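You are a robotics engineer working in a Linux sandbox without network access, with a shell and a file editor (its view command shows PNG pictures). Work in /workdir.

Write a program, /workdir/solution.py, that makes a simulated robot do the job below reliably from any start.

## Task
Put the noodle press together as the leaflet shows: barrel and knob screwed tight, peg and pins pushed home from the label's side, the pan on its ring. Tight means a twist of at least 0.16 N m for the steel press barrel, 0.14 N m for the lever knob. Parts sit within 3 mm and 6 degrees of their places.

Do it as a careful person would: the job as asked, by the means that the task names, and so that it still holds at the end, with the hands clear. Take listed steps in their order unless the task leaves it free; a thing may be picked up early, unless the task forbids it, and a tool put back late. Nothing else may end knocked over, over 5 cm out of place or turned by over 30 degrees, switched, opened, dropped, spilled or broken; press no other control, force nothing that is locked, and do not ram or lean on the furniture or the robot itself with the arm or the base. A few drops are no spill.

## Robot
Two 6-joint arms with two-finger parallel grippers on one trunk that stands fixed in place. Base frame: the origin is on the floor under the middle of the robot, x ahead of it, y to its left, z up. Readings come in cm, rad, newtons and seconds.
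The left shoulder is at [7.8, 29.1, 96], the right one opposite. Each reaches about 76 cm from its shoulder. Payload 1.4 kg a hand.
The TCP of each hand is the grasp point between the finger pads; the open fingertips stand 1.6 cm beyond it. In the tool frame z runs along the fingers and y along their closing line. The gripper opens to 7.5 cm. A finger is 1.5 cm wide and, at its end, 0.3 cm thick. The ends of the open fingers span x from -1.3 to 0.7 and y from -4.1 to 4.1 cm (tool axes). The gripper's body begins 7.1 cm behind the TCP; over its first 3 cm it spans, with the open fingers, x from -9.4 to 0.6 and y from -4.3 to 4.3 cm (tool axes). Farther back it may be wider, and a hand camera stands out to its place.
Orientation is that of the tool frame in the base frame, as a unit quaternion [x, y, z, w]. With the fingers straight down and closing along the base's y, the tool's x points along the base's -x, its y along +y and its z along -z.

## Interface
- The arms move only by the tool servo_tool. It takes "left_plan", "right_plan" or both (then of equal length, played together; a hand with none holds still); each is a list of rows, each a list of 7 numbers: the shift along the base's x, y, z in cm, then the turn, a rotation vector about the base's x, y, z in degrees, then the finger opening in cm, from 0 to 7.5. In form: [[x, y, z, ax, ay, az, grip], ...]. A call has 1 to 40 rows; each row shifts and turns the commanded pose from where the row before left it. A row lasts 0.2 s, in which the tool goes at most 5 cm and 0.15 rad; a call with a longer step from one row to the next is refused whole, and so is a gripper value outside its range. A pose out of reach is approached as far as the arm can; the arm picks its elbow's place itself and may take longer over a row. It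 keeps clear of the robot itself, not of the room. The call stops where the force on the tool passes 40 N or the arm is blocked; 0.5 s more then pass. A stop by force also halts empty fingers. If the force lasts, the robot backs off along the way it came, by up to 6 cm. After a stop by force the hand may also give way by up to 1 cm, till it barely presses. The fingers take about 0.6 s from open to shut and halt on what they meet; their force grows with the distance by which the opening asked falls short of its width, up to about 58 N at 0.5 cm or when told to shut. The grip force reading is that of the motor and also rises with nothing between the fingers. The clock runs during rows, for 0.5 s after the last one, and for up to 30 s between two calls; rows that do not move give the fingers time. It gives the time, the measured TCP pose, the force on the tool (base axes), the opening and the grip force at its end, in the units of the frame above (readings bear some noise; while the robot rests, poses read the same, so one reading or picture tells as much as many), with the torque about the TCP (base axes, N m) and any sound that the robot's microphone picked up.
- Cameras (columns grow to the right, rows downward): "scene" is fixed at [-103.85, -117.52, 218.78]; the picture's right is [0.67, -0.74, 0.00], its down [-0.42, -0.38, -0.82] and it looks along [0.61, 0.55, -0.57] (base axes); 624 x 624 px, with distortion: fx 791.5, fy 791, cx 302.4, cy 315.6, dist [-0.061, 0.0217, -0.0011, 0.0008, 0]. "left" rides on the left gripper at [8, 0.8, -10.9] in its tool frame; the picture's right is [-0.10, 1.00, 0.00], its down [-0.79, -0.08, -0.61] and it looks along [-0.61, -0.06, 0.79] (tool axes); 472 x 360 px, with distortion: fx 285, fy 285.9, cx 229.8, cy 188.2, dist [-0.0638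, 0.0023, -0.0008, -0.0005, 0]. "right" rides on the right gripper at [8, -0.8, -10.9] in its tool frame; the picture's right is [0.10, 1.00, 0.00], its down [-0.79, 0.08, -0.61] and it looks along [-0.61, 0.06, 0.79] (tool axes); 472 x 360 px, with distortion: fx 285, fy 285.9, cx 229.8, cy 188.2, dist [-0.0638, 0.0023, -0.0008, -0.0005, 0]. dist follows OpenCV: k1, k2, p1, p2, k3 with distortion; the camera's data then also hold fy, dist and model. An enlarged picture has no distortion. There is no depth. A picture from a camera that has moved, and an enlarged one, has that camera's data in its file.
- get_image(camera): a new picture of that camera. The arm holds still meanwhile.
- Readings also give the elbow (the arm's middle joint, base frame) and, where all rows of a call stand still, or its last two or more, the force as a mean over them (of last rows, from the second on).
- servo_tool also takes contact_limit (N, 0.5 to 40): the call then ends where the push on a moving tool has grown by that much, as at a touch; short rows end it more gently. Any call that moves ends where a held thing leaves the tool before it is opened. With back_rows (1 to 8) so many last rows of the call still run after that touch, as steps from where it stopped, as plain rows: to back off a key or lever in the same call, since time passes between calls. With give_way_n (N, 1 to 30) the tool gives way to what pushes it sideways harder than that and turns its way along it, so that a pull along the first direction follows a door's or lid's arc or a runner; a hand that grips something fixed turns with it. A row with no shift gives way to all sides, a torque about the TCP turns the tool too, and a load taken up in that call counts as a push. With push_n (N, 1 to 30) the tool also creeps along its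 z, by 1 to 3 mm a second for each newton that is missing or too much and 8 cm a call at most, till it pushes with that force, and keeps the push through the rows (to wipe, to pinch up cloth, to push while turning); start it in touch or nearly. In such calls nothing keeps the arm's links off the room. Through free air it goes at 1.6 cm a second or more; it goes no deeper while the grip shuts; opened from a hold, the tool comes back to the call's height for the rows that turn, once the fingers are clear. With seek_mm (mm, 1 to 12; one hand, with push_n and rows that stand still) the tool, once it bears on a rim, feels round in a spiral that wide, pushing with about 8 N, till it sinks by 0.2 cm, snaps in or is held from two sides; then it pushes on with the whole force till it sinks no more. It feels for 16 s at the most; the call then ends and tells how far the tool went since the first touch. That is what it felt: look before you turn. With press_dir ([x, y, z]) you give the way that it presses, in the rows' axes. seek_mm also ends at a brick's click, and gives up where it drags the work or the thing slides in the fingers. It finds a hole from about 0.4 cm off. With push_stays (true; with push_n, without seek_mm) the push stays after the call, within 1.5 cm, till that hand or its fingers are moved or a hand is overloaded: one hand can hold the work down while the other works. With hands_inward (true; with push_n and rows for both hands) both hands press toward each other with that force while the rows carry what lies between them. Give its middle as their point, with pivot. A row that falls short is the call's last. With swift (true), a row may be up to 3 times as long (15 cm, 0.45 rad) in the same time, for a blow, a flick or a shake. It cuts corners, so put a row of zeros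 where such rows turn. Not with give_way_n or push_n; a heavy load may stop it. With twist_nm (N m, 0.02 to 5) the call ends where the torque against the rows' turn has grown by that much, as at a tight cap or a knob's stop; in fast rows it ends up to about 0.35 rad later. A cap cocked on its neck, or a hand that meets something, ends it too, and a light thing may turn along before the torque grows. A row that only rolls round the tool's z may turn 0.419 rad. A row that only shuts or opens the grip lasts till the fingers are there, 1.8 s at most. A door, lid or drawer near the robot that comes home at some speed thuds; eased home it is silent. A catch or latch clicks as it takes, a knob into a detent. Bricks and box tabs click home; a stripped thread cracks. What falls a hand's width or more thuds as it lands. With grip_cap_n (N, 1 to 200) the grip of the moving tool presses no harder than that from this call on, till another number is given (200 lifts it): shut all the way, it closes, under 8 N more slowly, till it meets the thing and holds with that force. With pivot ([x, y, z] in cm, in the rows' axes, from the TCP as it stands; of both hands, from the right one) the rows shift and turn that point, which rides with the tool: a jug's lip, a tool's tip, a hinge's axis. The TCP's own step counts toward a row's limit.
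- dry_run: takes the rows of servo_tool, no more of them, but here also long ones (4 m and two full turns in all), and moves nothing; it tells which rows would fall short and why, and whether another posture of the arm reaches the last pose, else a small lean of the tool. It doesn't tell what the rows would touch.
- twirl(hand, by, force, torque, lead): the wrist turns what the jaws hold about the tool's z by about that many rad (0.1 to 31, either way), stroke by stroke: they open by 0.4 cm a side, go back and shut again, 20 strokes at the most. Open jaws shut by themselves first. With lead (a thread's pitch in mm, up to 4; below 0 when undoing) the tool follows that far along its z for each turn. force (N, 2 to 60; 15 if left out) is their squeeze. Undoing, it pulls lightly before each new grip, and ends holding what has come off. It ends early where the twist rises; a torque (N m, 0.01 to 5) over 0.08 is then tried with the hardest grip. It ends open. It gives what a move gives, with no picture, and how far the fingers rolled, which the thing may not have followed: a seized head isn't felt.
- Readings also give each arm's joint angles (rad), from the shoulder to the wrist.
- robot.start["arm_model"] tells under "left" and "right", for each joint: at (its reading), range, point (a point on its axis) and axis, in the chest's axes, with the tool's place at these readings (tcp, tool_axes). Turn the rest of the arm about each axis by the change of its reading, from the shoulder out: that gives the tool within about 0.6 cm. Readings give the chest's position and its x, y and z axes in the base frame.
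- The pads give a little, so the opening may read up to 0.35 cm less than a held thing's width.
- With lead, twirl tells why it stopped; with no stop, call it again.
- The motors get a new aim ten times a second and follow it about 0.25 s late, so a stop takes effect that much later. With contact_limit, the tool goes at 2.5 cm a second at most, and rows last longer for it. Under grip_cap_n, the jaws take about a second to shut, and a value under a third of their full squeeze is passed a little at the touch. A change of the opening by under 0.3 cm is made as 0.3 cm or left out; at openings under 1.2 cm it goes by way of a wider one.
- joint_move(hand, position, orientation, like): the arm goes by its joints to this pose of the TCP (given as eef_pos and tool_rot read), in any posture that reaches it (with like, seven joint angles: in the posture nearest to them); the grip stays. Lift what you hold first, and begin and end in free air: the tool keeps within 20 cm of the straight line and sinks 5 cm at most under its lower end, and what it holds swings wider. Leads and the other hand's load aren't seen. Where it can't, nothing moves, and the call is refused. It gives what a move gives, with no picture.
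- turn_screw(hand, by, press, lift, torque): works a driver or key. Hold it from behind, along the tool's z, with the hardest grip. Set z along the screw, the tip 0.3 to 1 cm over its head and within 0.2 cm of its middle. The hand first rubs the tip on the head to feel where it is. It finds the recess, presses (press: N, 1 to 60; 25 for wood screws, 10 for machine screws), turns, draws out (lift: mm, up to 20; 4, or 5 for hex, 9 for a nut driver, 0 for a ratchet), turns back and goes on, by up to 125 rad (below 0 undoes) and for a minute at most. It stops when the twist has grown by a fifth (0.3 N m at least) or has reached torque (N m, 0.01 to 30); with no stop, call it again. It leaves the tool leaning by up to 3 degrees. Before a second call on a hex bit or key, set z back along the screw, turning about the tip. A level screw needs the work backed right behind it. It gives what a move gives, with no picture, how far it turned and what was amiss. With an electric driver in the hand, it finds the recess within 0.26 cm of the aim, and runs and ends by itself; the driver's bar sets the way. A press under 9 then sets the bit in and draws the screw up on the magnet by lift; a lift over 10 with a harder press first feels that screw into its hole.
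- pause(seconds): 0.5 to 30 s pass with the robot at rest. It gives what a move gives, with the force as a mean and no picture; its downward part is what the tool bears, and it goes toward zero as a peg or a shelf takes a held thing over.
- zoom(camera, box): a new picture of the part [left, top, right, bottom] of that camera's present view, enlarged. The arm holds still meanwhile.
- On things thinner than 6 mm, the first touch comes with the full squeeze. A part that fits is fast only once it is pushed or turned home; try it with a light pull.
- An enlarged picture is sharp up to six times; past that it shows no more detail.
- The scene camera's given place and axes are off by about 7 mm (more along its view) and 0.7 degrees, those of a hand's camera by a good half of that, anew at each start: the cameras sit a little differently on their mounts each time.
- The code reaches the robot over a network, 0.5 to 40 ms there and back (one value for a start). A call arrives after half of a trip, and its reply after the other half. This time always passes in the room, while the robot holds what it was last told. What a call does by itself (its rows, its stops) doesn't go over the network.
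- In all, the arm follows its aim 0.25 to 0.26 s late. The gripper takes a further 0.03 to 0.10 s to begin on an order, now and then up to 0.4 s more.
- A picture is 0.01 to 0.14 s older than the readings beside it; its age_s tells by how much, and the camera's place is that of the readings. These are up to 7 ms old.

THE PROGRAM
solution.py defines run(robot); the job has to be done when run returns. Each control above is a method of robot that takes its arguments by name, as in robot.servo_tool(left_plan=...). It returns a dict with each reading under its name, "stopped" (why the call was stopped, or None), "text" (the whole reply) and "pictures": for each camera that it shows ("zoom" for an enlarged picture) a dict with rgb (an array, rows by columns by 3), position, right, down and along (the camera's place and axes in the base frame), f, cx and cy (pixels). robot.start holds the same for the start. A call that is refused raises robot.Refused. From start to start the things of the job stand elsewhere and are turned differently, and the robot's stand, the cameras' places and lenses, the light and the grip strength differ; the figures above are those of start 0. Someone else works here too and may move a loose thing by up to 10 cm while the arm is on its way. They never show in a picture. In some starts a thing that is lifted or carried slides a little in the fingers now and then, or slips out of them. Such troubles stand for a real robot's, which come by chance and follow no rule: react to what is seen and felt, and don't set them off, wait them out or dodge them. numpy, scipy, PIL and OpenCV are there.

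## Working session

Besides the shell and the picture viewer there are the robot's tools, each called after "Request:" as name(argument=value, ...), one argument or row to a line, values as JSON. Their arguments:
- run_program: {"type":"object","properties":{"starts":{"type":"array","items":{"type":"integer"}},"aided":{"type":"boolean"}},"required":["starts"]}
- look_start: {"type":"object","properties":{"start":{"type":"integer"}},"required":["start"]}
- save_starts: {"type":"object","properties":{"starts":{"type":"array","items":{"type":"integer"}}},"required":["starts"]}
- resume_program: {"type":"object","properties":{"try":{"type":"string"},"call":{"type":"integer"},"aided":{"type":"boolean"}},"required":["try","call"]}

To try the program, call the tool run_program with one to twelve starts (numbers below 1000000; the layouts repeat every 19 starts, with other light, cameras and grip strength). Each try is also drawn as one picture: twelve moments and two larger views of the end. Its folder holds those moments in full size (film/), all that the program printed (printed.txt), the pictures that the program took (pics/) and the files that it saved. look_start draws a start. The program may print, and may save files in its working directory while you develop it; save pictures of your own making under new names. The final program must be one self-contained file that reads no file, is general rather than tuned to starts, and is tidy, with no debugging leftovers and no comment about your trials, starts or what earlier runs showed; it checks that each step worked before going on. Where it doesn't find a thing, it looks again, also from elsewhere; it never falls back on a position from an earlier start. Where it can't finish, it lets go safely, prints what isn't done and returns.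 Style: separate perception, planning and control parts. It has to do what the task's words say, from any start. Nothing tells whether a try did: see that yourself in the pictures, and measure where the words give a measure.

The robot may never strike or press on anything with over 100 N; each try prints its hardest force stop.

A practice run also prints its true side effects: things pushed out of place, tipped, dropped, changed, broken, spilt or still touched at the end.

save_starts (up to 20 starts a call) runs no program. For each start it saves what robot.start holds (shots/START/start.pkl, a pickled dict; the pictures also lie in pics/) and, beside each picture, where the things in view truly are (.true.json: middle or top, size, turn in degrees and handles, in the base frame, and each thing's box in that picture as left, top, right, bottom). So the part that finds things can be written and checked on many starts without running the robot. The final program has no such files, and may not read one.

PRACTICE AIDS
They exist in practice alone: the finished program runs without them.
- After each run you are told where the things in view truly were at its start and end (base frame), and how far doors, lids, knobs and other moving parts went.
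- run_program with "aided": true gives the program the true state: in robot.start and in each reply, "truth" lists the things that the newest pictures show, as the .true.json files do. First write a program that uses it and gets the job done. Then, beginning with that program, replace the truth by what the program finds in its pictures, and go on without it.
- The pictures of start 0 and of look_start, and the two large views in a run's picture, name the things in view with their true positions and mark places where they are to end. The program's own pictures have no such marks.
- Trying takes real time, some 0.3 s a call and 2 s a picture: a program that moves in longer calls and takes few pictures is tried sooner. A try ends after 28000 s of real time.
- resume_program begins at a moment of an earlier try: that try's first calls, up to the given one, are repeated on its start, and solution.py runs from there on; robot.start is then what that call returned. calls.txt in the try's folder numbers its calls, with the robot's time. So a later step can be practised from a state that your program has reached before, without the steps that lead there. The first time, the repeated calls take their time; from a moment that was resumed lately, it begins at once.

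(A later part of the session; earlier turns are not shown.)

```bash
cd /workdir && ls && wc -l src/* && ls runs | tail -n 8
```

```text
dev
pics
runs
shots
solution.py
src
start0
   296 src/a_geometry.py
   127 src/b_kinematics.py
   404 src/c1_vision.py
   231 src/c2_finder.py
    79 src/d_room.py
   714 src/e_plan.py
   250 src/f_control.py
   728 src/g_job.py
  2829 total
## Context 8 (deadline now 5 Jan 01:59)
Run 027 (12 starts 38..56, ~1 h real, 12k tokens of output): only 54 (and maybe 42) finished. Failures: 2nd upright not going in (38,39,45), peg blocked (39), knob falls at regrip (40,51,56), knob >20 strokes (42,54), pan 'off seat' loops (42,54), far head refind (44), die refind (55), pins drop (54,56), pin near trunk (49), pin/stand (46).
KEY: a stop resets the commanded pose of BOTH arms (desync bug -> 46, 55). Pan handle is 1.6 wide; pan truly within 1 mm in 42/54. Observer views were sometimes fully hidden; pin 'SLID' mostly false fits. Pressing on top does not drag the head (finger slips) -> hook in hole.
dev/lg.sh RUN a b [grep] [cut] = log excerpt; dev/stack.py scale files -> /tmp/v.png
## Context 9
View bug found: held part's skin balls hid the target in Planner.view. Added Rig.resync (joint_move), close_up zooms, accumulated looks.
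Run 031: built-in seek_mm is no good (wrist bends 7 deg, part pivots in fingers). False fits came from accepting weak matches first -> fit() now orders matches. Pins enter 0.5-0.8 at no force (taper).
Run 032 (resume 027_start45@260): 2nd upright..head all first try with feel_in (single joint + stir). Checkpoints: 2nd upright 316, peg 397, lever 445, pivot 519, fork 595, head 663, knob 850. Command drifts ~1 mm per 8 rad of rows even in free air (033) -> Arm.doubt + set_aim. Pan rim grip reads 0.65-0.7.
027_start56
028_start3
029_start3
030_start45
031_start45
032_start45
033_start45
034_start44
```

```bash
cd /workdir && cat src/g_job.py
```

```text
# ======================================================================================
# The job
# ======================================================================================

WEIGHTS = {"die": 2.2, "barrel": 2.2, "pan": 1.5, "upright": 0.6, "lever": 0.6, "plunger": 0.5}
TIGHT = 0.38
GRIPPED = ("peg", "pin", "plunger")
PLAY = {"upright": spread6(0.03, (0.6, 0.6, 0.5)), "plunger": spread6(0.04, (0.3, 0.3, 2.5)),
        "lever": spread6((0.15, 0.06, 0.04), (0.5, 0.2, 0.4))}
SEATED_SPREAD = {"peg": spread6((0.05, 0.8, 0.05), 0.5), "pin": spread6((0.08, 0.8, 0.08), 0.8),
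                 "pan": spread6((0.3, 0.3, 0.02), (0.1, 0.1, 3))}


def say(*words):
    print(*words)


class Job:
    def __init__(self, robot):
        self.rig, self.room = Rig(robot), Room()
        self.arms = self.rig.arms
        self.planner = Planner(self.room, self.arms)
        self.done, self.sights, self.focus, self.fast = [], [], None, False

    # ---- moving about

    def go(self, arm, q):
        other = self.rig.other(arm)
        if not arm.held and arm.width > arm.grip + 1:
            self.rig.set_grip(arm, arm.grip)
        try:
            corners = self.planner.path(arm, q, other.joints())
        except Stuck:
            if np.abs(other.joints() - PARKED).max() < 0.1:
                raise
            self.park(other)
            corners = self.planner.path(arm, q, other.joints())
        self.rig.travel(arm, corners)

    def park(self, arm):
        if np.abs(arm.joints() - PARKED).max() > 0.1:
            self.rig.travel(arm, self.planner.path(arm, PARKED, self.rig.other(arm).joints()))

    def rise(self, arm):
        """Bring the hand above all that may stand on the bench, by the way that it has most room on."""
        tool, lid = arm.tool(), Space(arm, [(UNSEEN, np.eye(4), 0.0)], None, arm.width)
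        if lid.gaps(arm.joints()) > 1.0:
            return
        known = self.planner.space(arm, arm.width, other=self.rig.other(arm).joints(), load=True, unseen=False)
        q = arm.joints() + self.planner.random.normal(size=(3000, 6)) * (0.15, 0.4, 0.4, 0.5, 0.3, 0.3)
        q = q[known.room(q) > 0.1]
        q = q[np.minimum(lid.gaps(q), known.gaps(q)) > 1.5]
        costs = norm((arm.calibration.forward(q) - tool)[:, :2, 3]) + 4 * norm(q - arm.joints())
        for goal in q[np.argsort(costs)[:40]]:
            gaps = known.gaps(straight(arm.joints(), goal))
            if gaps.min() > min(gaps[0] - 0.1, FREE):
                return self.rig.travel(arm, [arm.joints(), goal])
        self.rig.travel(arm, find_path(known, arm.joints(), q[costs.argmin()] if len(q) else PARKED))

    def begin_way(self, arm, way):
        """Go to the first pose of a way, with the other arm clear of all of it."""
        other, q = self.rig.other(arm), arm.calibration.inverse(way)
        if np.isnan(q).any():
            raise Stuck("out of the %s arm's reach" % arm.hand)
        space = self.planner.space(arm, 7.5, self.room.bodies, other.joints(), load=True)
        if space.gaps(q, bench=False).min() < 2.0:
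            self.park(other)
        self.go(arm, q[0])

    # ---- looking

    def survey(self, count, area=REACH_AREA):
        """Pictures of an area of the bench, taken from above all that may stand on it."""
        pictures = []
        for arm in self.arms.values():
            points = area[SIDE[arm.hand] * (area[:, 1] - 14) > -10 - 20 * (len(area) < 500)]
            if len(points) and not arm.held:
                self.park(self.rig.other(arm))
                arm.grip = 0.0
                for q in self.planner.survey(arm, at_height(points[::len(points) // 250 + 1], BENCH), count):
                    self.go(arm, q)
                    pictures.append(self.rig.picture(arm.hand))
        return pictures

    def study_stand(self, pose, count=6):
        """Pictures of the stand from many postures of each arm."""
        pictures = []
        for arm in list(self.arms.values())[::-1]:
            self.park(self.rig.other(arm))
            shun = []
            for along in np.resize([-5.0, 0.0, 5.0], count):
                self.go(arm, self.planner.view(arm, apply(pose, [(along, 0, 10)]), (22, 45), shun[-2:], lowest=25, roam=True))
                pictures.append(self.rig.picture(arm.hand))
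                shun.append(pictures[-1].pose()[:3, 2])
        return pictures

    def take_stock(self):
        """Calibrate the arms on the stand, then find the bench and all things on it."""
        room = self.room
        for _ in range(3):
            overview = self.survey(9)
            guesses = rough_stands(overview)
            if not guesses:
                continue
            closer = self.study_stand(guesses[0])
            stand, agreement = calibrate(closer, rough_stands(closer) + guesses)
            say("calibrated", agreement)
            if agreement.min() > 0.4 and agreement.mean() > 0.58:
                break
        else:
            raise Stuck("the stand can't be made out")
        if any(m.count > 100 and m.quality < 0.3 for m in adjust(closer + overview, [stand])):
            say("survey anew")
            overview = self.survey(9)
        pictures = closer + overview
        room.stand, room.bodies = stand, [stand]
        room.map_bench(Finder(pictures, [stand]).bench())
        room.seek(pictures, upset=False)
        adjust(pictures, room.bodies)

    def search(self):
        """Look for missing things: first around their last places, then all over the bench."""
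        room = self.room
        for count in (3, 4, 9, 9):
            if not room.missing or room.stand is None:
                return
            say("search", room.missing, count)
            for arm in self.arms.values():
                self.rise(arm)
            area = REACH_AREA
            if room.last_seen and count < 9:
                area = area[norm(area[:, None] - np.array(room.last_seen)[:, :2]).min(1) < 5 * count]
            pictures = self.survey(count, area)
            room.check(pictures)
            room.seek(pictures, upset=True)
            say("found", [(b.kind, place_of(b.pose()), b.pose()[2, 2].round(2)) for b in room.bodies[-2:]])
        if "stand" in room.missing:
            raise Stuck("can't find the stand")
        say("GIVEN UP", room.missing)
        room.missing, room.last_seen = [], []

    def refind(self, body, pictures, spread=0.6, angle=4.0):
        """Fit a thing on the bench anew; tells how far it was off, in cm."""
        before, fits = body.pose(), []
        for widen in (1, 2.5, 4):
            stand_on_bench(body, before, on_top(spread * widen, angle * widen, lean=0.5))
            quality, count = fit(pictures, [body], self.room.bodies)[body]
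            say("refind", body.kind, round(quality, 2), count, body.error.value[[0, 1, 2, 5]])
            fits.append((quality * (count > 25) - 0.025 * (widen - 1), body.pose()))
            if fits[-1][0] > 0.6:
                break
        quality, pose = max(fits, key=lambda f: f[0])
        stand_on_bench(body, pose if quality > 0.45 else before, on_top(spread, angle))
        if quality <= 0.45:
            self.room.lose(body)
        self.room.check(pictures)
        if self.room.missing:
            raise Stuck("the %s is not where it was" % self.room.missing[0])
        return norm(apply(body.pose(), body.shape.skin) - apply(before, body.shape.skin)).max()

    # ---- taking and putting down

    def close_on(self, transfer):
        """From before a thing, go in and shut the fingers on it."""
        arm, body = transfer.arm, transfer.body
        tool, before = body.pose() @ transfer.grasp, arm.grip
        self.rig.glide(arm, backed(tool, 2.5))
        self.rig.glide(arm, tool, pace=0.8)
        self.rig.settle(arm, tool, within=0.16, angle=2.0, along=0.13, tries=3)
        self.rig.set_grip(arm, 0.0)
        say("grip", body.kind, arm.hand, arm.width, pose_error(arm.tool(), tool))
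        if not max(transfer.width - 0.55, 0.3 * transfer.width) < arm.width < transfer.width + 0.3:
            self.rig.set_grip(arm, before)
            self.rig.glide(arm, backed(tool, 5.0))
            raise Stuck("missed the " + body.kind)

    def grip(self, transfer):
        arm, body = transfer.arm, transfer.body
        arm.grip = opening(transfer.width)
        self.begin_way(arm, bench_ways(body.pose() @ transfer.grasp)[:3])
        if self.refind(body, [self.rig.picture(arm.hand)]) > 1.5:
            raise Stuck("the %s has moved" % body.kind)
        self.close_on(transfer)

    def take_up(self, transfer):
        arm, body = transfer.arm, transfer.body
        off = untwist(inv(arm.tool()) @ body.pose() @ transfer.grasp) * (1, 0, 1, 0, 1, 0)
        body.put(twist(off), HELD_SPREAD, inv(transfer.grasp), arm)
        arm.held, arm.weight, arm.held_width = body, WEIGHTS.get(body.kind, 0.2), transfer.width

    def pick(self, transfer):
        self.grip(transfer)
        self.take_up(transfer)
        self.rig.glide(transfer.arm, moved(transfer.arm.tool(), 3.5 * Z), pace=0.9)

    def check_hold(self, arm, pictures):
        """See how the part sits in the fingers; tells how far it has slid, in cm."""
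        body = arm.held
        before = body.local()
        quality = fit_held(pictures, body, self.room.bodies)
        slid = norm(apply(body.local(), body.shape.skin) - apply(before, body.shape.skin)).max()
        say("hold" if slid < 0.7 else "SLID", body.kind, quality, slid, untwist(body.local() @ inv(before)), "down", -arm.tool()[2, :3])
        return slid

    def let_go(self, arm, room=2.2, back=5.5):
        self.rig.relax(arm)
        arm.held = None
        self.rig.set_grip(arm, min(arm.width + room, 7.5))
        self.rig.glide(arm, backed(arm.tool(), back))

    def put_down(self, arm, spot):
        body = arm.held
        self.begin_way(arm, bench_ways(spot @ inv(body.local()))[::-1])
        self.check_hold(arm, [self.rig.picture(arm.hand)])
        tool, foot = spot @ inv(body.local()), apply(body.local(), np.zeros(3))
        self.rig.glide(arm, moved(tool, 0.6 * Z))
        self.rig.settle(arm, moved(tool, 0.6 * Z), foot, within=0.4, angle=0.8, along=0.2, tries=3)
        self.rig.glide(arm, moved(arm.tool(), (tool[2, 3] - arm.tool()[2, 3] - 0.25) * Z), pace=0.3, free=False)
        stand_on_bench(body, moved(spot, np.r_[(arm.tool() - tool)[:2, 3], 0]), on_top(0.3, 3))
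        self.let_go(arm)
        self.refind(body, [self.rig.picture(arm.hand)])

    def put_away(self, arm):
        transfer = self.planner.relay(arm.held, self.next_step(arm.held), place_of(self.room.stand.pose())[None])
        if transfer is None:
            raise Stuck("no place for the " + arm.held.kind)
        self.put_down(arm, transfer.spot)

    def next_step(self, body):
        return next(s for s in STEPS if s.kind == body.kind and s.name not in self.room.seated)

    def pull_nearer(self, body, arm, way, touch):
        arm.grip = 0.0
        self.begin_way(arm, way)
        before = body.middle()
        if self.refind(body, [self.rig.picture(arm.hand)]) > 1.5:
            raise Stuck("the %s has moved" % body.kind)
        way = moved(way, body.middle() - before)
        pull = (way[3] - way[1])[:3, 3]
        self.rig.glide(arm, moved(way[1], 0.6 * Z), pace=0.8)
        self.rig.settle(arm, moved(way[1], 0.6 * Z), touch, within=0.25, angle=3.0, along=0.3, tries=3)
        for tool, force in ((way[1], -3.5 * Z), (way[3], -3.5 * Z + 1.5 * unit(pull))):
            self.rig.press({arm: (self.rig.line(arm, [moved(tool, -0.2 * Z)], 0.6), arm.wrench(force, touch))})
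            say("pull", body.kind, arm.hand, pose_error(tool, arm.tool(), touch)[:3], arm.force)
        stand_on_bench(body, moved(body.pose(), pull), on_top(1.0, 10))
        self.rig.relax(arm)
        self.rig.glide(arm, moved(arm.tool(), 4 * Z))
        self.refind(body, [self.rig.picture(arm.hand)], 1.0, 10)

    def relay(self, body, keep_out, waiting=()):
        """Put a part elsewhere on the bench; failing that, move one that hems it in, or pull it nearer."""
        for leeway in (0.0, 0.35, 0.7):
            transfer = self.planner.relay(body, self.next_step(body), keep_out, waiting, leeway)
            if transfer:
                say("relay", body.kind, transfer.arm.hand, place_of(transfer.spot), transfer.cost, leeway)
                self.pick(transfer)
                return self.put_down(transfer.arm, transfer.spot)
            if leeway == 0.35:
                blockers = [b for b in self.planner.blockers(body) if b not in waiting]
                if blockers:
                    return self.relay(blockers[0], keep_out, (*waiting, body))
                slide = self.planner.slide(body)
                if slide:
                    return self.pull_nearer(body, *slide)
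        raise Stuck("no way to take the " + body.kind)

    # ---- moving the stand

    def drag(self, transfer, places):
        """Slide the stand by its post, stretch by stretch, with a look after each."""
        arm, stand = transfer.arm, self.room.stand
        self.grip(transfer)
        grasp = inv(stand.pose()) @ arm.tool()
        for stretch in np.array_split(places[1:], len(places) // 7 + 1) + [places[-1:]]:
            try:
                path = self.rig.line(arm, bench_poses(stretch) @ grasp, pace=1.5)
                tools = arm.calibration.forward(np.vstack([arm.joints(), path]))
                self.rig.press({arm: (path, sliding_wrenches(tools @ inv(grasp), tools[:, :3, 3])[1:])})
            except Stuck:
                break
            finally:
                stand_on_bench(stand, on_bench(*place_of(arm.tool() @ inv(grasp))), on_top(0.7, 4, lean=1.0))
            quality, _ = fit([self.rig.picture(arm.hand)], [stand], self.room.bodies)[stand]
            say("drag lag", pose_error(arm.tool(), tools[-1]), arm.width, quality, stand.error.value)
            place = place_of(stand.pose())
            stand_on_bench(stand, on_bench(*place), on_top(0.7, 4))
            grasp = inv(stand.pose()) @ arm.tool()
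            if (quality < 0.35 or norm((place - stretch[-1])[:2]) + 15 * abs(wrap(place[2] - stretch[-1][2])) > 4
                    or norm(grasp[:3, 3] - transfer.grasp[:3, 3]) > 0.9 or arm.width > transfer.width + 0.35):
                break
        self.let_go(arm)
        self.refind(stand, [self.rig.picture(arm.hand)])

    def place_stand(self):
        for _ in range(20):
            if self.planner.stand_is_placed():
                return
            places, blocking = self.planner.stand_route()
            blocking = blocking or self.planner.shadowed()
            say("route", places[0], len(places), [b.kind for b in blocking])
            if blocking:
                self.relay(blocking[0], places)
            else:
                self.drag(*self.planner.strokes(places, first_only=True)[0])

    # ---- putting a part into the press

    def fetch(self, step):
        """Take up a step's part in a grasp that serves at the press, from a better place if need be."""
< truncated lines 312-454 >
...f.way(arm, step)[0][-1], self.way(arm, step)[1])[:3]
        say("seen", round(step.depth - miss @ inward, 2), in_stand(self, -miss))
        return miss @ inward < step.depth - 0.25 and norm(np.cross(miss, inward)) < 0.25

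    def push_in(self, arm, step):
        """Advance a part that has passed the rim with as much force as it takes."""
        (*_, goal), tip = self.way(arm, step)
        inward, force, sliding, short = self.inward(step), 0.0, 0.0, self.shortfall(arm, step)
        for _ in range(24):
            before, aim = short, max(short - 1.2, -0.25)
            self.rig.press({arm: (self.rig.line(arm, [moved(goal, -aim * inward)], 0.4), arm.wrench(force * inward, tip))})
            short = self.shortfall(arm, step)
            say("push", round(force, 1), "at", in_stand(self, pose_error(goal, arm.tool(), tip)[:3]), in_stand(self, pose_error(goal, arm.tool())[3:]) / DEG, "F", in_stand(self, arm.force))
            sliding = force if before - short > 0.3 else sliding
            most = sliding + step.firm if short < 0.2 else 24.0 if short < step.depth - 0.7 else 10.0
            if before - short < 0.1 and force >= most or short < 0.3 and not step.firm:
                break
            force = np.clip(force + min(5 * (short - aim - 0.15), 4) + 4 * (short < 0.2), 0, max(most, force))
        if step.snug.any() and short < 0.3:
            self.rig.glide(arm, moved(arm.tool(), self.room.stand.pose()[:3, :3] @ step.snug), pace=0.2, free=False)
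        return short < 0.35

    def back_up(self, arm, step):
        """Bring the other hand's fingertips to the far face of the press; gives its pose and their point."""
        other, stand, inward = self.rig.other(arm), self.room.stand, self.inward(step)
        tool, touch = self.planner.backing(other, step, arm.calibration.inverse(self.way(arm, step)[0][1:]))
        other.grip = BACKINGS[step.name][1]
        self.go(other, other.calibration.inverse(moved(tool, 4.0 * inward)))
        self.rig.glide(other, moved(tool, 1.5 * inward), pace=0.8)
        other.stance.slack.spread = spread6(0.3, 0.4)
        seen = fit([self.rig.picture(other.hand)], [stand, *self.room.seated.values()], self.room.bodies, [other.stance.slack], fixed=True)
        say("backer", [(round(q, 2), n) for q, n in seen.values()], other.stance.slack.value, (inv(stand.pose()) @ tool)[:3, :3].T.ravel())
        tool = tool @ inv(twist(other.stance.slack.value))
        self.rig.glide(other, moved(tool, 0.3 * inward), pace=0.5)
        self.rig.settle(other, moved(tool, 0.2 * inward), touch, within=0.25, angle=2.0, axis=inward, along=0.15, tries=3)
        return tool, touch

    def drive(self, arm, step):
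        """Push a peg or pin in while the other hand pushes back; tells whether it is seen to be home."""
        (*_, goal), tip = self.way(arm, step)
        other, inward, short = self.rig.other(arm), self.inward(step), self.shortfall(arm, step)
        tool, touch = self.back_up(arm, step)
        force, balance, sliding = 0.0, 0.0, 0.0
        try:
            for _ in range(60):
                before, target = short, moved(goal, -max(short - 0.5, -0.3) * inward)
                self.rig.press({arm: (self.rig.line(arm, [target], 0.3), arm.wrench(force * inward, tip)),
                                other: (other.joints()[None], other.wrench(-max(force + balance, 0) * inward, touch))})
                miss = pose_error(arm.tool(), goal, tip)[:3]
                yielded = pose_error(tool, other.tool(), touch)[:3] @ inward
                short = miss @ inward + max(yielded, 0) * (force > 3)
                say("drive", force, balance, "at", in_stand(self, -miss), in_stand(self, pose_error(goal, arm.tool())[3:]) / DEG, "F", in_stand(self, arm.force),
                    "back", in_stand(self, pose_error(tool, other.tool(), touch)[:3]), "F", in_stand(self, other.force))
                balance = np.clip(balance + 4 * (yielded - np.clip(yielded, -0.35, 0.15)) * (force > 0), -3, 5)
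                stalled = before - short < 0.2
                if stalled and force >= (max(sliding + 6, 12) if short < 0.25 else 28):
                    break
                if norm(np.cross(miss, inward)) > 0.8 or yielded > 1.2:
                    break
                force, sliding = force + 2.0 * stalled, force if short > 0.5 else sliding
        finally:
            self.rig.relax(arm, other)
            self.rig.glide(other, moved(other.tool(), 4.0 * inward), free=False)
        self.look_anew(arm, step, step.seat[:3, 3] - 0.3 * step.inward)
        return self.shortfall(arm, step) < 0.17

    def is_caught(self, arm):
        """Whether the held part withstands a light shove to either side."""
        places, along = [], self.room.stand.pose()[:3, 0]
        self.rig.relax(arm)
        for target in [moved(arm.tool(), d * along) for d in (0.9, -0.9, 0.0)]:
            self.rig.glide(arm, target, pace=0.5, free=False)
            places.append(arm.tool()[:3, 3] @ along)
        say("caught?", places[0] - places[1])
        return places[0] - places[1] < 0.9

    def screw(self, arm, step):
        """Turn the part on stroke by stroke till it withstands the tightening torque; tells whether the thread took."""
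        body, goal = arm.held, self.way(arm, step)[0][-1]
        seat, grasp, down = goal @ body.local(), inv(body.local()), np.r_[-3 * Z, 0, 0, 0]
        self.park(self.rig.other(arm))
        back, on = self.planner.roll_range(arm, goal, arm.held_width + 1.6, [body])
        say("range", back, on)

        def rolled():
            return wrap(yaw_of(goal) - yaw_of(arm.tool()) - (back + on) / 2) + (back + on) / 2

        def arc(start, end, pace, height):
            angles = np.linspace(start, end, int(abs(end - start) / pace) + 2)
            return arm.calibration.inverse(np.array([moved(seat @ turn(Z, -a) @ grasp, height * Z) for a in angles]))

        def stroke(angles, **stops):
            """Turn on through some angles; tells whether the torque has come."""
            height = max((arm.tool() - goal)[2, 3], 0)
            for start, end in zip(angles, angles[1:]):
                self.rig.press({arm: (arc(start, end, 0.05, height)[1:], down)}, **stops)
                say('stroke at', pose_error(goal, arm.tool())[:3], 'roll %.3f' % rolled(), 'F', arm.force, 'T', arm.torque, 'w', arm.width)
                if norm((arm.tool() - goal)[:2, 3]) > 1.0:
                    raise Stuck("the fingers walk off")
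                if arm.torque[2] > TIGHT:
                    return True
            return False

        def resists():
            """Turn on as far as the wrist goes; where the robot stops for torque, try again slowly."""
            for _ in range(8):
                if rolled() > on - 0.15 or stroke(rolled() + 0.04 * np.arange(4)):
                    break
                with contextlib.suppress(Halted):
                    stroke(np.linspace(rolled(), on, 2 + int((on - rolled()) / 1.9)), twist_nm=0.2)
            return arm.torque[2] > TIGHT or rolled() < on - 0.15

        def regrip(angle):
            self.rig.relax(arm)
            self.rig.set_grip(arm, arm.held_width + 1.6)
            self.rig.follow({arm: arc(rolled(), angle, 0.12, 0.3)}, free=False)
            self.rig.set_aim(arm, arm.aim)
            self.rig.set_grip(arm, 0.0)
            if not arm.holds():
                raise Stuck("the %s has left the fingers" % body.kind)

        arm.weight = 0.0
        for count in range(int(60 / max(on - back, 1.0))):
            tightens = resists()
            if not count and not self.is_caught(arm):
                return False
            self.fast = True
            if tightens:
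                regrip(max(back, rolled() - 0.6))
                if stroke(rolled() + 0.035 * np.arange(8)):
                    return True
            regrip(back)
        raise Stuck("the %s does not tighten" % body.kind)

    def look_anew(self, arm, step, point=None):
        """After a touch, measure the held part afresh and from a new side."""
        self.watch(arm, step, point)
        self.sights = []
        self.look(arm, self.rig.other(arm))
        self.measure(arm, step, arm.held, HELD_SPREAD)

    def enter(self, arm, step):
        """Take the held part through one stage of its way, with new aims as long as it stays on the rim."""
        finish = self.screw if step.kind in SCREWED else self.drive if step.kind in DRIVEN else self.push_in
        for attempt in range(8):
            inward = self.inward(step)
            if not self.fast:
                self.aim(arm, step, np.cross(inward, self.planner.random.normal(size=3)) * 0.015 * attempt)
            passed = self.fast or self.feel_in(arm, step) or step.kind in SCREWED
            home = passed and finish(arm, step)
            say("inserted", step.name, passed, home, "short by", self.shortfall(arm, step))
            self.fast = passed and step.kind in GRIPPED and self.shortfall(arm, step) < step.depth - 1.2
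            if home or self.fast and attempt > 1 and self.shortfall(arm, step) < 0.5:
                return
            if not self.fast:
                self.rig.relax(arm)
                out = step.depth + step.hover + 0.2 - self.shortfall(arm, step)
                self.rig.glide(arm, moved(arm.tool(), -out * inward), pace=0.4, free=False)
                if step.kind in SCREWED:
                    self.line_up(arm, step)
                else:
                    self.look_anew(arm, step)
        raise Stuck("the %s does not go in" % step.name)

    def insert(self, arm, step):
        """Take the held part to its seat and let go. On trouble, draw it out again unless it is fast."""
        try:
            if len(step.stages) > 1 and self.shortfall(arm, step.stages[0]) > 0.3:
                self.enter(arm, step.stages[0])
                self.watch(arm, step)
            self.enter(arm, step)
        except (Stuck, self.rig.robot.Refused):
            self.rig.relax(*self.arms.values())
            if arm.held is None:
                raise
            if arm.holds() and not self.fast and (step.kind not in GRIPPED or self.shortfall(arm, step) > step.depth - 1.5):
                self.rig.glide(arm, *self.room.stand.pose() @ step.route[1::-1] @ inv(arm.held.local()), free=False)
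            else:
                self.release(arm, step)
            raise
        self.release(arm, step)

    def release(self, arm, step):
        short = np.clip(self.shortfall(arm, step), 0, step.depth) * (step.kind not in SCREWED)
        arm.held.put(moved(step.seat, -short * step.inward), spread6(0.3, 3), carrier=self.room.stand)
        self.room.seated[step.name] = arm.held
        self.let_go(arm, step.opening, 4.0)

    def inspect(self, arm, step):
        """Look at a part in the press, if need be from several sides; gives how far it is off its seat, in cm."""
        body, looks, self.sights = self.room.seated[step.name], [], []
        believed = body.local()
        for attempt in range(3):
            if attempt or step.kind in SCREWED + DRIVEN + ("pan",):
                self.watch(arm, step, apply(believed, np.zeros(3) if step.kind in DRIVEN else body.shape.middle))
            body.put(believed, SEATED_SPREAD.get(step.kind, spread6(0.3, 3)), carrier=self.room.stand)
            self.look(*[self.rig.other(arm)] if attempt else self.arms.values())
            quality = self.measure(arm, step, body, body.error.spread * (1 + (attempt and not looks)))
            off = untwist(inv(step.seat) @ body.local())
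            middle = apply(body.local(), step.middle) - apply(step.seat, step.middle)
            say("inspect", step.name, quality, middle, off[3:] / DEG)
            if quality > 0.35:
                looks.append((max(norm(middle), norm(off[3:]) / (18 * DEG)), body.local()))
                if looks[-1][0] < step.tolerance or len(looks) == 2:
                    break
        if not looks:
            del self.room.seated[step.name]
            self.room.lose(body)
            raise Stuck("the %s is not in the press" % step.name)
        off, pose = min(looks, key=lambda look: look[0])
        body.put(pose, spread6(0.1, 1), carrier=self.room.stand)
        return off

    def retake(self, step):
        """Grip a part again that is in the press."""
        body = self.room.seated[step.name]
        transfer = self.planner.mending(body, step)
        arm = transfer.arm
        arm.grip = transfer.width + step.opening
        self.begin_way(arm, backed(body.pose() @ transfer.grasp, 4.0)[None])
        self.watch(arm, step, apply(body.local(), body.shape.middle))
        self.inspect(arm, step)
        self.close_on(transfer)
        self.take_up(transfer)
        del self.room.seated[step.name]
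        return arm

    def install(self, step):
        """One try at a step; a part that is left off its seat is taken again on the next."""
        mending = step.name in self.room.seated
        if mending:
            arm = self.retake(step)
        else:
            arm = next((a for a in self.arms.values() if a.held), None)
            if arm and arm.held.kind != step.kind:
                arm = self.put_away(arm)
            arm = arm or self.fetch(step)
            self.line_up(arm, step)
        self.fast = mending and (step.kind in GRIPPED and self.shortfall(arm, step) < step.depth - 0.7 or step.kind in SCREWED)
        self.insert(arm, step)
        if self.inspect(arm, step) > step.tolerance + 0.1 * mending * self.planner.unrest:
            raise Stuck("the %s is off its seat" % step.name)
        self.room.seated[step.name].put(step.seat, PLAY.get(step.kind, spread6(0.04, 0.3)), carrier=self.room.stand)
        self.done.append(step)

    # ---- the whole job

    def recover(self):
        """Press on nothing any more, and notice what has left the fingers."""
        self.rig.relax(*self.arms.values())
        for arm in self.arms.values():
            if arm.held and not arm.holds():
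                self.room.lose(arm.held)
                arm.held = None

    def persist(self, action, *arguments, tries=10):
        """Try something again and again, less choosy each time, and find what has gone missing in between."""
        for attempt in range(tries):
            self.planner.unrest = 0.5 * attempt
            try:
                if attempt:
                    self.recover()
                self.search()
                return action(*arguments)
            except (Stuck, self.rig.robot.Refused) as trouble:
                say("TROUBLE", trouble)
                if attempt == tries - 1:
                    raise

    def stand_back(self):
        """Put down what is still held, and take both hands away from the work."""
        for arm in self.arms.values():
            for action in (lambda: arm.held and self.put_away(arm), lambda: self.park(arm)):
                with contextlib.suppress(Stuck, self.rig.robot.Refused):
                    self.persist(action, tries=3)
```

```bash
cd /workdir && sed -n 308,458p src/g_job.py
```

```text
    # ---- putting a part into the press

    def fetch(self, step):
        """Take up a step's part in a grasp that serves at the press, from a better place if need be."""
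        self.place_stand()
        for _ in range(5):
            bodies = [b for b in self.room.loose() if b.kind == step.kind]
            if not bodies:
                self.room.missing.append(step.kind)
                raise Stuck("can't find the " + step.kind)
            transfers = [t for t in (self.planner.direct(b, step) for b in bodies) if t]
            if transfers:
                transfer = min(transfers, key=lambda t: t.cost)
                say("fetch", step.name, transfer.arm.hand, transfer.cost, transfer.grasp[:3, 2])
                self.pick(transfer)
                return transfer.arm
            self.relay(bodies[self.planner.random.integers(len(bodies))], place_of(self.room.stand.pose())[None])
        raise Stuck("no grasp of the %s reaches the press" % step.kind)

    def inward(self, step):
        return self.room.stand.pose()[:3, :3] @ step.inward

    def guidance(self, step):
        """How far the parts that guide a step stand off their places, where its part meets them."""
        tip = apply(step.way[1], step.tip)
        guides = [self.room.seated[name] for name in step.guides]
        offset = sum((apply(b.pivot @ twist(b.error.value) @ inv(b.pivot), tip) - tip for b in guides), np.zeros(3))
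        return offset / max(len(guides), 1)

    def way(self, arm, step):
        """The tool's poses on its part's way into the press, and the part's tip on the tool."""
        held = arm.held.local()
        return self.room.stand.pose() @ moved(step.way, self.guidance(step)) @ inv(held), apply(held, step.tip)

    def shortfall(self, arm, step):
        way, tip = self.way(arm, step)
        return pose_error(arm.tool(), way[-1], tip)[:3] @ self.inward(step)

    def watch(self, arm, step, point=None):
        """Bring the other hand's camera to where it sees the part meet the press, or a point of the press, from a new side."""
        other, inward = self.rig.other(arm), self.inward(step)
        way = self.way(arm, step)[0] if arm.held else np.array([arm.tool()] * 2)
        self.focus = apply(self.room.stand.pose(), apply(step.way[1], step.tip) if point is None else point)
        points = self.focus - np.outer([-0.2, 1.5, 4.0] if arm.held and step.kind in DRIVEN else [-0.1, 0.7, 1.7], inward)
        eyes = [(way[1] @ arm.camera)[:3, 3]] + [p.pose()[:3, 3] for p in self.sights if p.camera == other.hand][:1]
        other.grip = 0.0
        self.go(other, self.planner.view(other, points, (16, 40), [unit(self.focus - eye) for eye in eyes] + [0.6 * inward],
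                                         [self.room.seated.get(step.name)], arm.calibration.inverse(way),
                                         lowest=30 if step.kind == "pin" else 12))

    def look(self, *arms):
        """Add a picture and a close-up from each of these hands to the sights that still hold."""
        wide = [self.rig.picture(arm.hand) for arm in arms]
        earlier = [p for p in self.sights if not any(p.stance is arm.stance for arm in arms)]
        self.sights = wide + [self.rig.close_up(p, self.focus) for p in wide] + earlier[-4:]

    def measure(self, arm, step, body, spread):
        """Fit the press, the parts that guide a step, and its own part to the sights, all as one arm reads its pose."""
        stand, slacks = self.room.stand, [p.stance.slack for p in self.sights if p.camera != arm.hand]
        for slack in slacks:
            slack.spread = spread6(0.25, 0.4)
        stand_on_bench(stand, on_bench(*place_of(stand.pose())), spread6((0.4, 0.4, 0.2), (0.3, 0.3, 1.5)))
        body.loosen(spread)
        guides = [self.room.seated[name] for name in step.guides]
        found = fit(self.sights, [stand, *guides, body], self.room.bodies, slacks)
        say("measure", [(round(q, 2), n) for q, n in found.values()], "stand", stand.error.value, "part", body.error.value,
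            "slack", slacks[0].value, "guides", self.guidance(step))
        if found[stand][0] < 0.4:
            self.room.lose(stand)
            raise Stuck("the stand is not where it was")
        return found[body][0]

    def line_up(self, arm, step):
        """Bring the held part to wait before its place, in that of its like turns which suits the arm best."""
        stand, body, other = self.room.stand, arm.held, self.rig.other(arm)
        for _ in range(3):
            costs = self.planner.seat_costs(arm, step, body, inv(body.local())[None], np.array([arm.held_width]),
                                            stand.pose(), leeway=0.7 if step.kind in DRIVEN else 0.3)[0]
            say("line up", step.name, costs.min())
            if np.isinf(costs.min()):
                break
            body.rest = body.rest @ inv(SYMMETRY[step.kind][costs.argmin()])
            self.begin_way(arm, stand.pose() @ step.route @ inv(body.local()))
            self.sights = []
            self.watch(arm, step.stages[0])
            self.look(arm, other)
            slid = self.check_hold(arm, self.sights)
            if step.kind in SCREWED and body.local()[2, 2] > -np.cos(6 * DEG):
                break
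            if slid < 1.2:
                self.measure(arm, step.stages[0], body, HELD_SPREAD)
                return
        self.put_away(arm)
        raise Stuck("the %s sits badly in the fingers" % body.kind)

    def approach(self, arm, step, aside=np.zeros(3)):
        """One joint alone moves the tip along a sure line, as friction locks the others.

        Gives the pose to hover at, that joint's step for each cm inward, and the line's direction."""
        way, tip = self.way(arm, step)
        q = arm.calibration.inverse(moved(way[1], aside + (step.hover + 0.1) * self.inward(step)))
        if np.isnan(q).any():
            raise Stuck("out of the %s arm's reach" % arm.hand)
        slopes = jacobian(arm.hand, q, tip)[:3, :3].T
        joint = np.abs(unit(slopes) @ self.inward(step)).argmax()
        lead = np.eye(6)[joint] / (slopes[joint] @ self.inward(step))
        return arm.calibration.forward(q - (step.hover + 0.1) * lead), lead, unit(slopes[joint])

    def aim(self, arm, step, aside):
        """Bring the held part to hover right before its place."""
        for _ in range(4):
            (target, _, line), tip = self.approach(arm, step, aside), self.way(arm, step)[1]
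            if norm(pose_error(arm.tool(), target)[:3]) > 0.7:
                self.rig.glide(arm, target, pace=0.6)
            self.rig.settle(arm, target, tip, within=0.06, angle=1.1, axis=line, along=0.3)
            self.look(arm, self.rig.other(arm))
            self.measure(arm, step, arm.held, 0.5 * HELD_SPREAD)
            miss = pose_error(arm.tool(), self.approach(arm, step, aside)[0], self.way(arm, step)[1])
            say("miss", in_stand(self, miss[:3] - line * (miss[:3] @ line)), in_stand(self, miss[3:]) / DEG, "line", in_stand(self, line))
            if norm(np.cross(miss[:3], line)) < 0.11 and norm(miss[3:]) < 1.8 * DEG:
                break

    def feel_in(self, arm, step):
        """Bring the part's tip to the rim and, with a light stir if need be, past it; tells whether it has passed."""
        lead, inward, wanted = self.approach(arm, step)[1], self.inward(step), max(step.depth - 0.45, 0.1)
        short, lag = self.shortfall(arm, step), 0.0
        first = max(short - step.depth - 0.25, 0.1)
        self.rig.follow({arm: arm.joints() + np.outer([0.5, 1.0], first * lead)}, free=False)
        for _ in range(12):
            before, short = short, self.shortfall(arm, step)
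            lag = max(lag + 0.2 - (before - short), 0) * (short < step.depth + 0.15)
            say("feel", round(step.depth - short, 2), round(lag, 2), in_stand(self, pose_error(self.way(arm, step)[0][-1], arm.tool(), self.way(arm, step)[1])[:3]))
            if short < wanted or lag > 0.35:
                break
            self.rig.nudge(arm, 0.2 * lead)
        if short > wanted and step.kind not in SCREWED:
            sides = np.array([turn(inward, a)[:3, :3] @ np.cross(inward, self.room.stand.pose()[:3, 0]) for a in np.arange(20) * 0.7])
            forces = 1.3 * np.minimum(np.arange(20)[::-1, None] / 3, 1) * sides + 2.0 * inward * (step.kind not in DRIVEN)
            wrenches = np.array([arm.wrench(force, self.way(arm, step)[1]) for force in forces])
            self.rig.press({arm: (np.tile(arm.joints(), (len(forces), 1)), wrenches)})
            say("stirred", round(step.depth - self.shortfall(arm, step), 2), in_stand(self, pose_error(self.way(arm, step)[0][-1], arm.tool(), self.way(arm, step)[1])[:3]))
        if step.kind not in DRIVEN:
            return self.shortfall(arm, step) < max(wanted, 0.35)
        self.sights = []
        self.look(arm, self.rig.other(arm))
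        self.measure(arm, step, arm.held, 0.3 * HELD_SPREAD)
        miss = pose_error(arm.tool(), self.way(arm, step)[0][-1], self.way(arm, step)[1])[:3]
        say("seen", round(step.depth - miss @ inward, 2), in_stand(self, -miss))
        return miss @ inward < step.depth - 0.25 and norm(np.cross(miss, inward)) < 0.25

    def push_in(self, arm, step):
```

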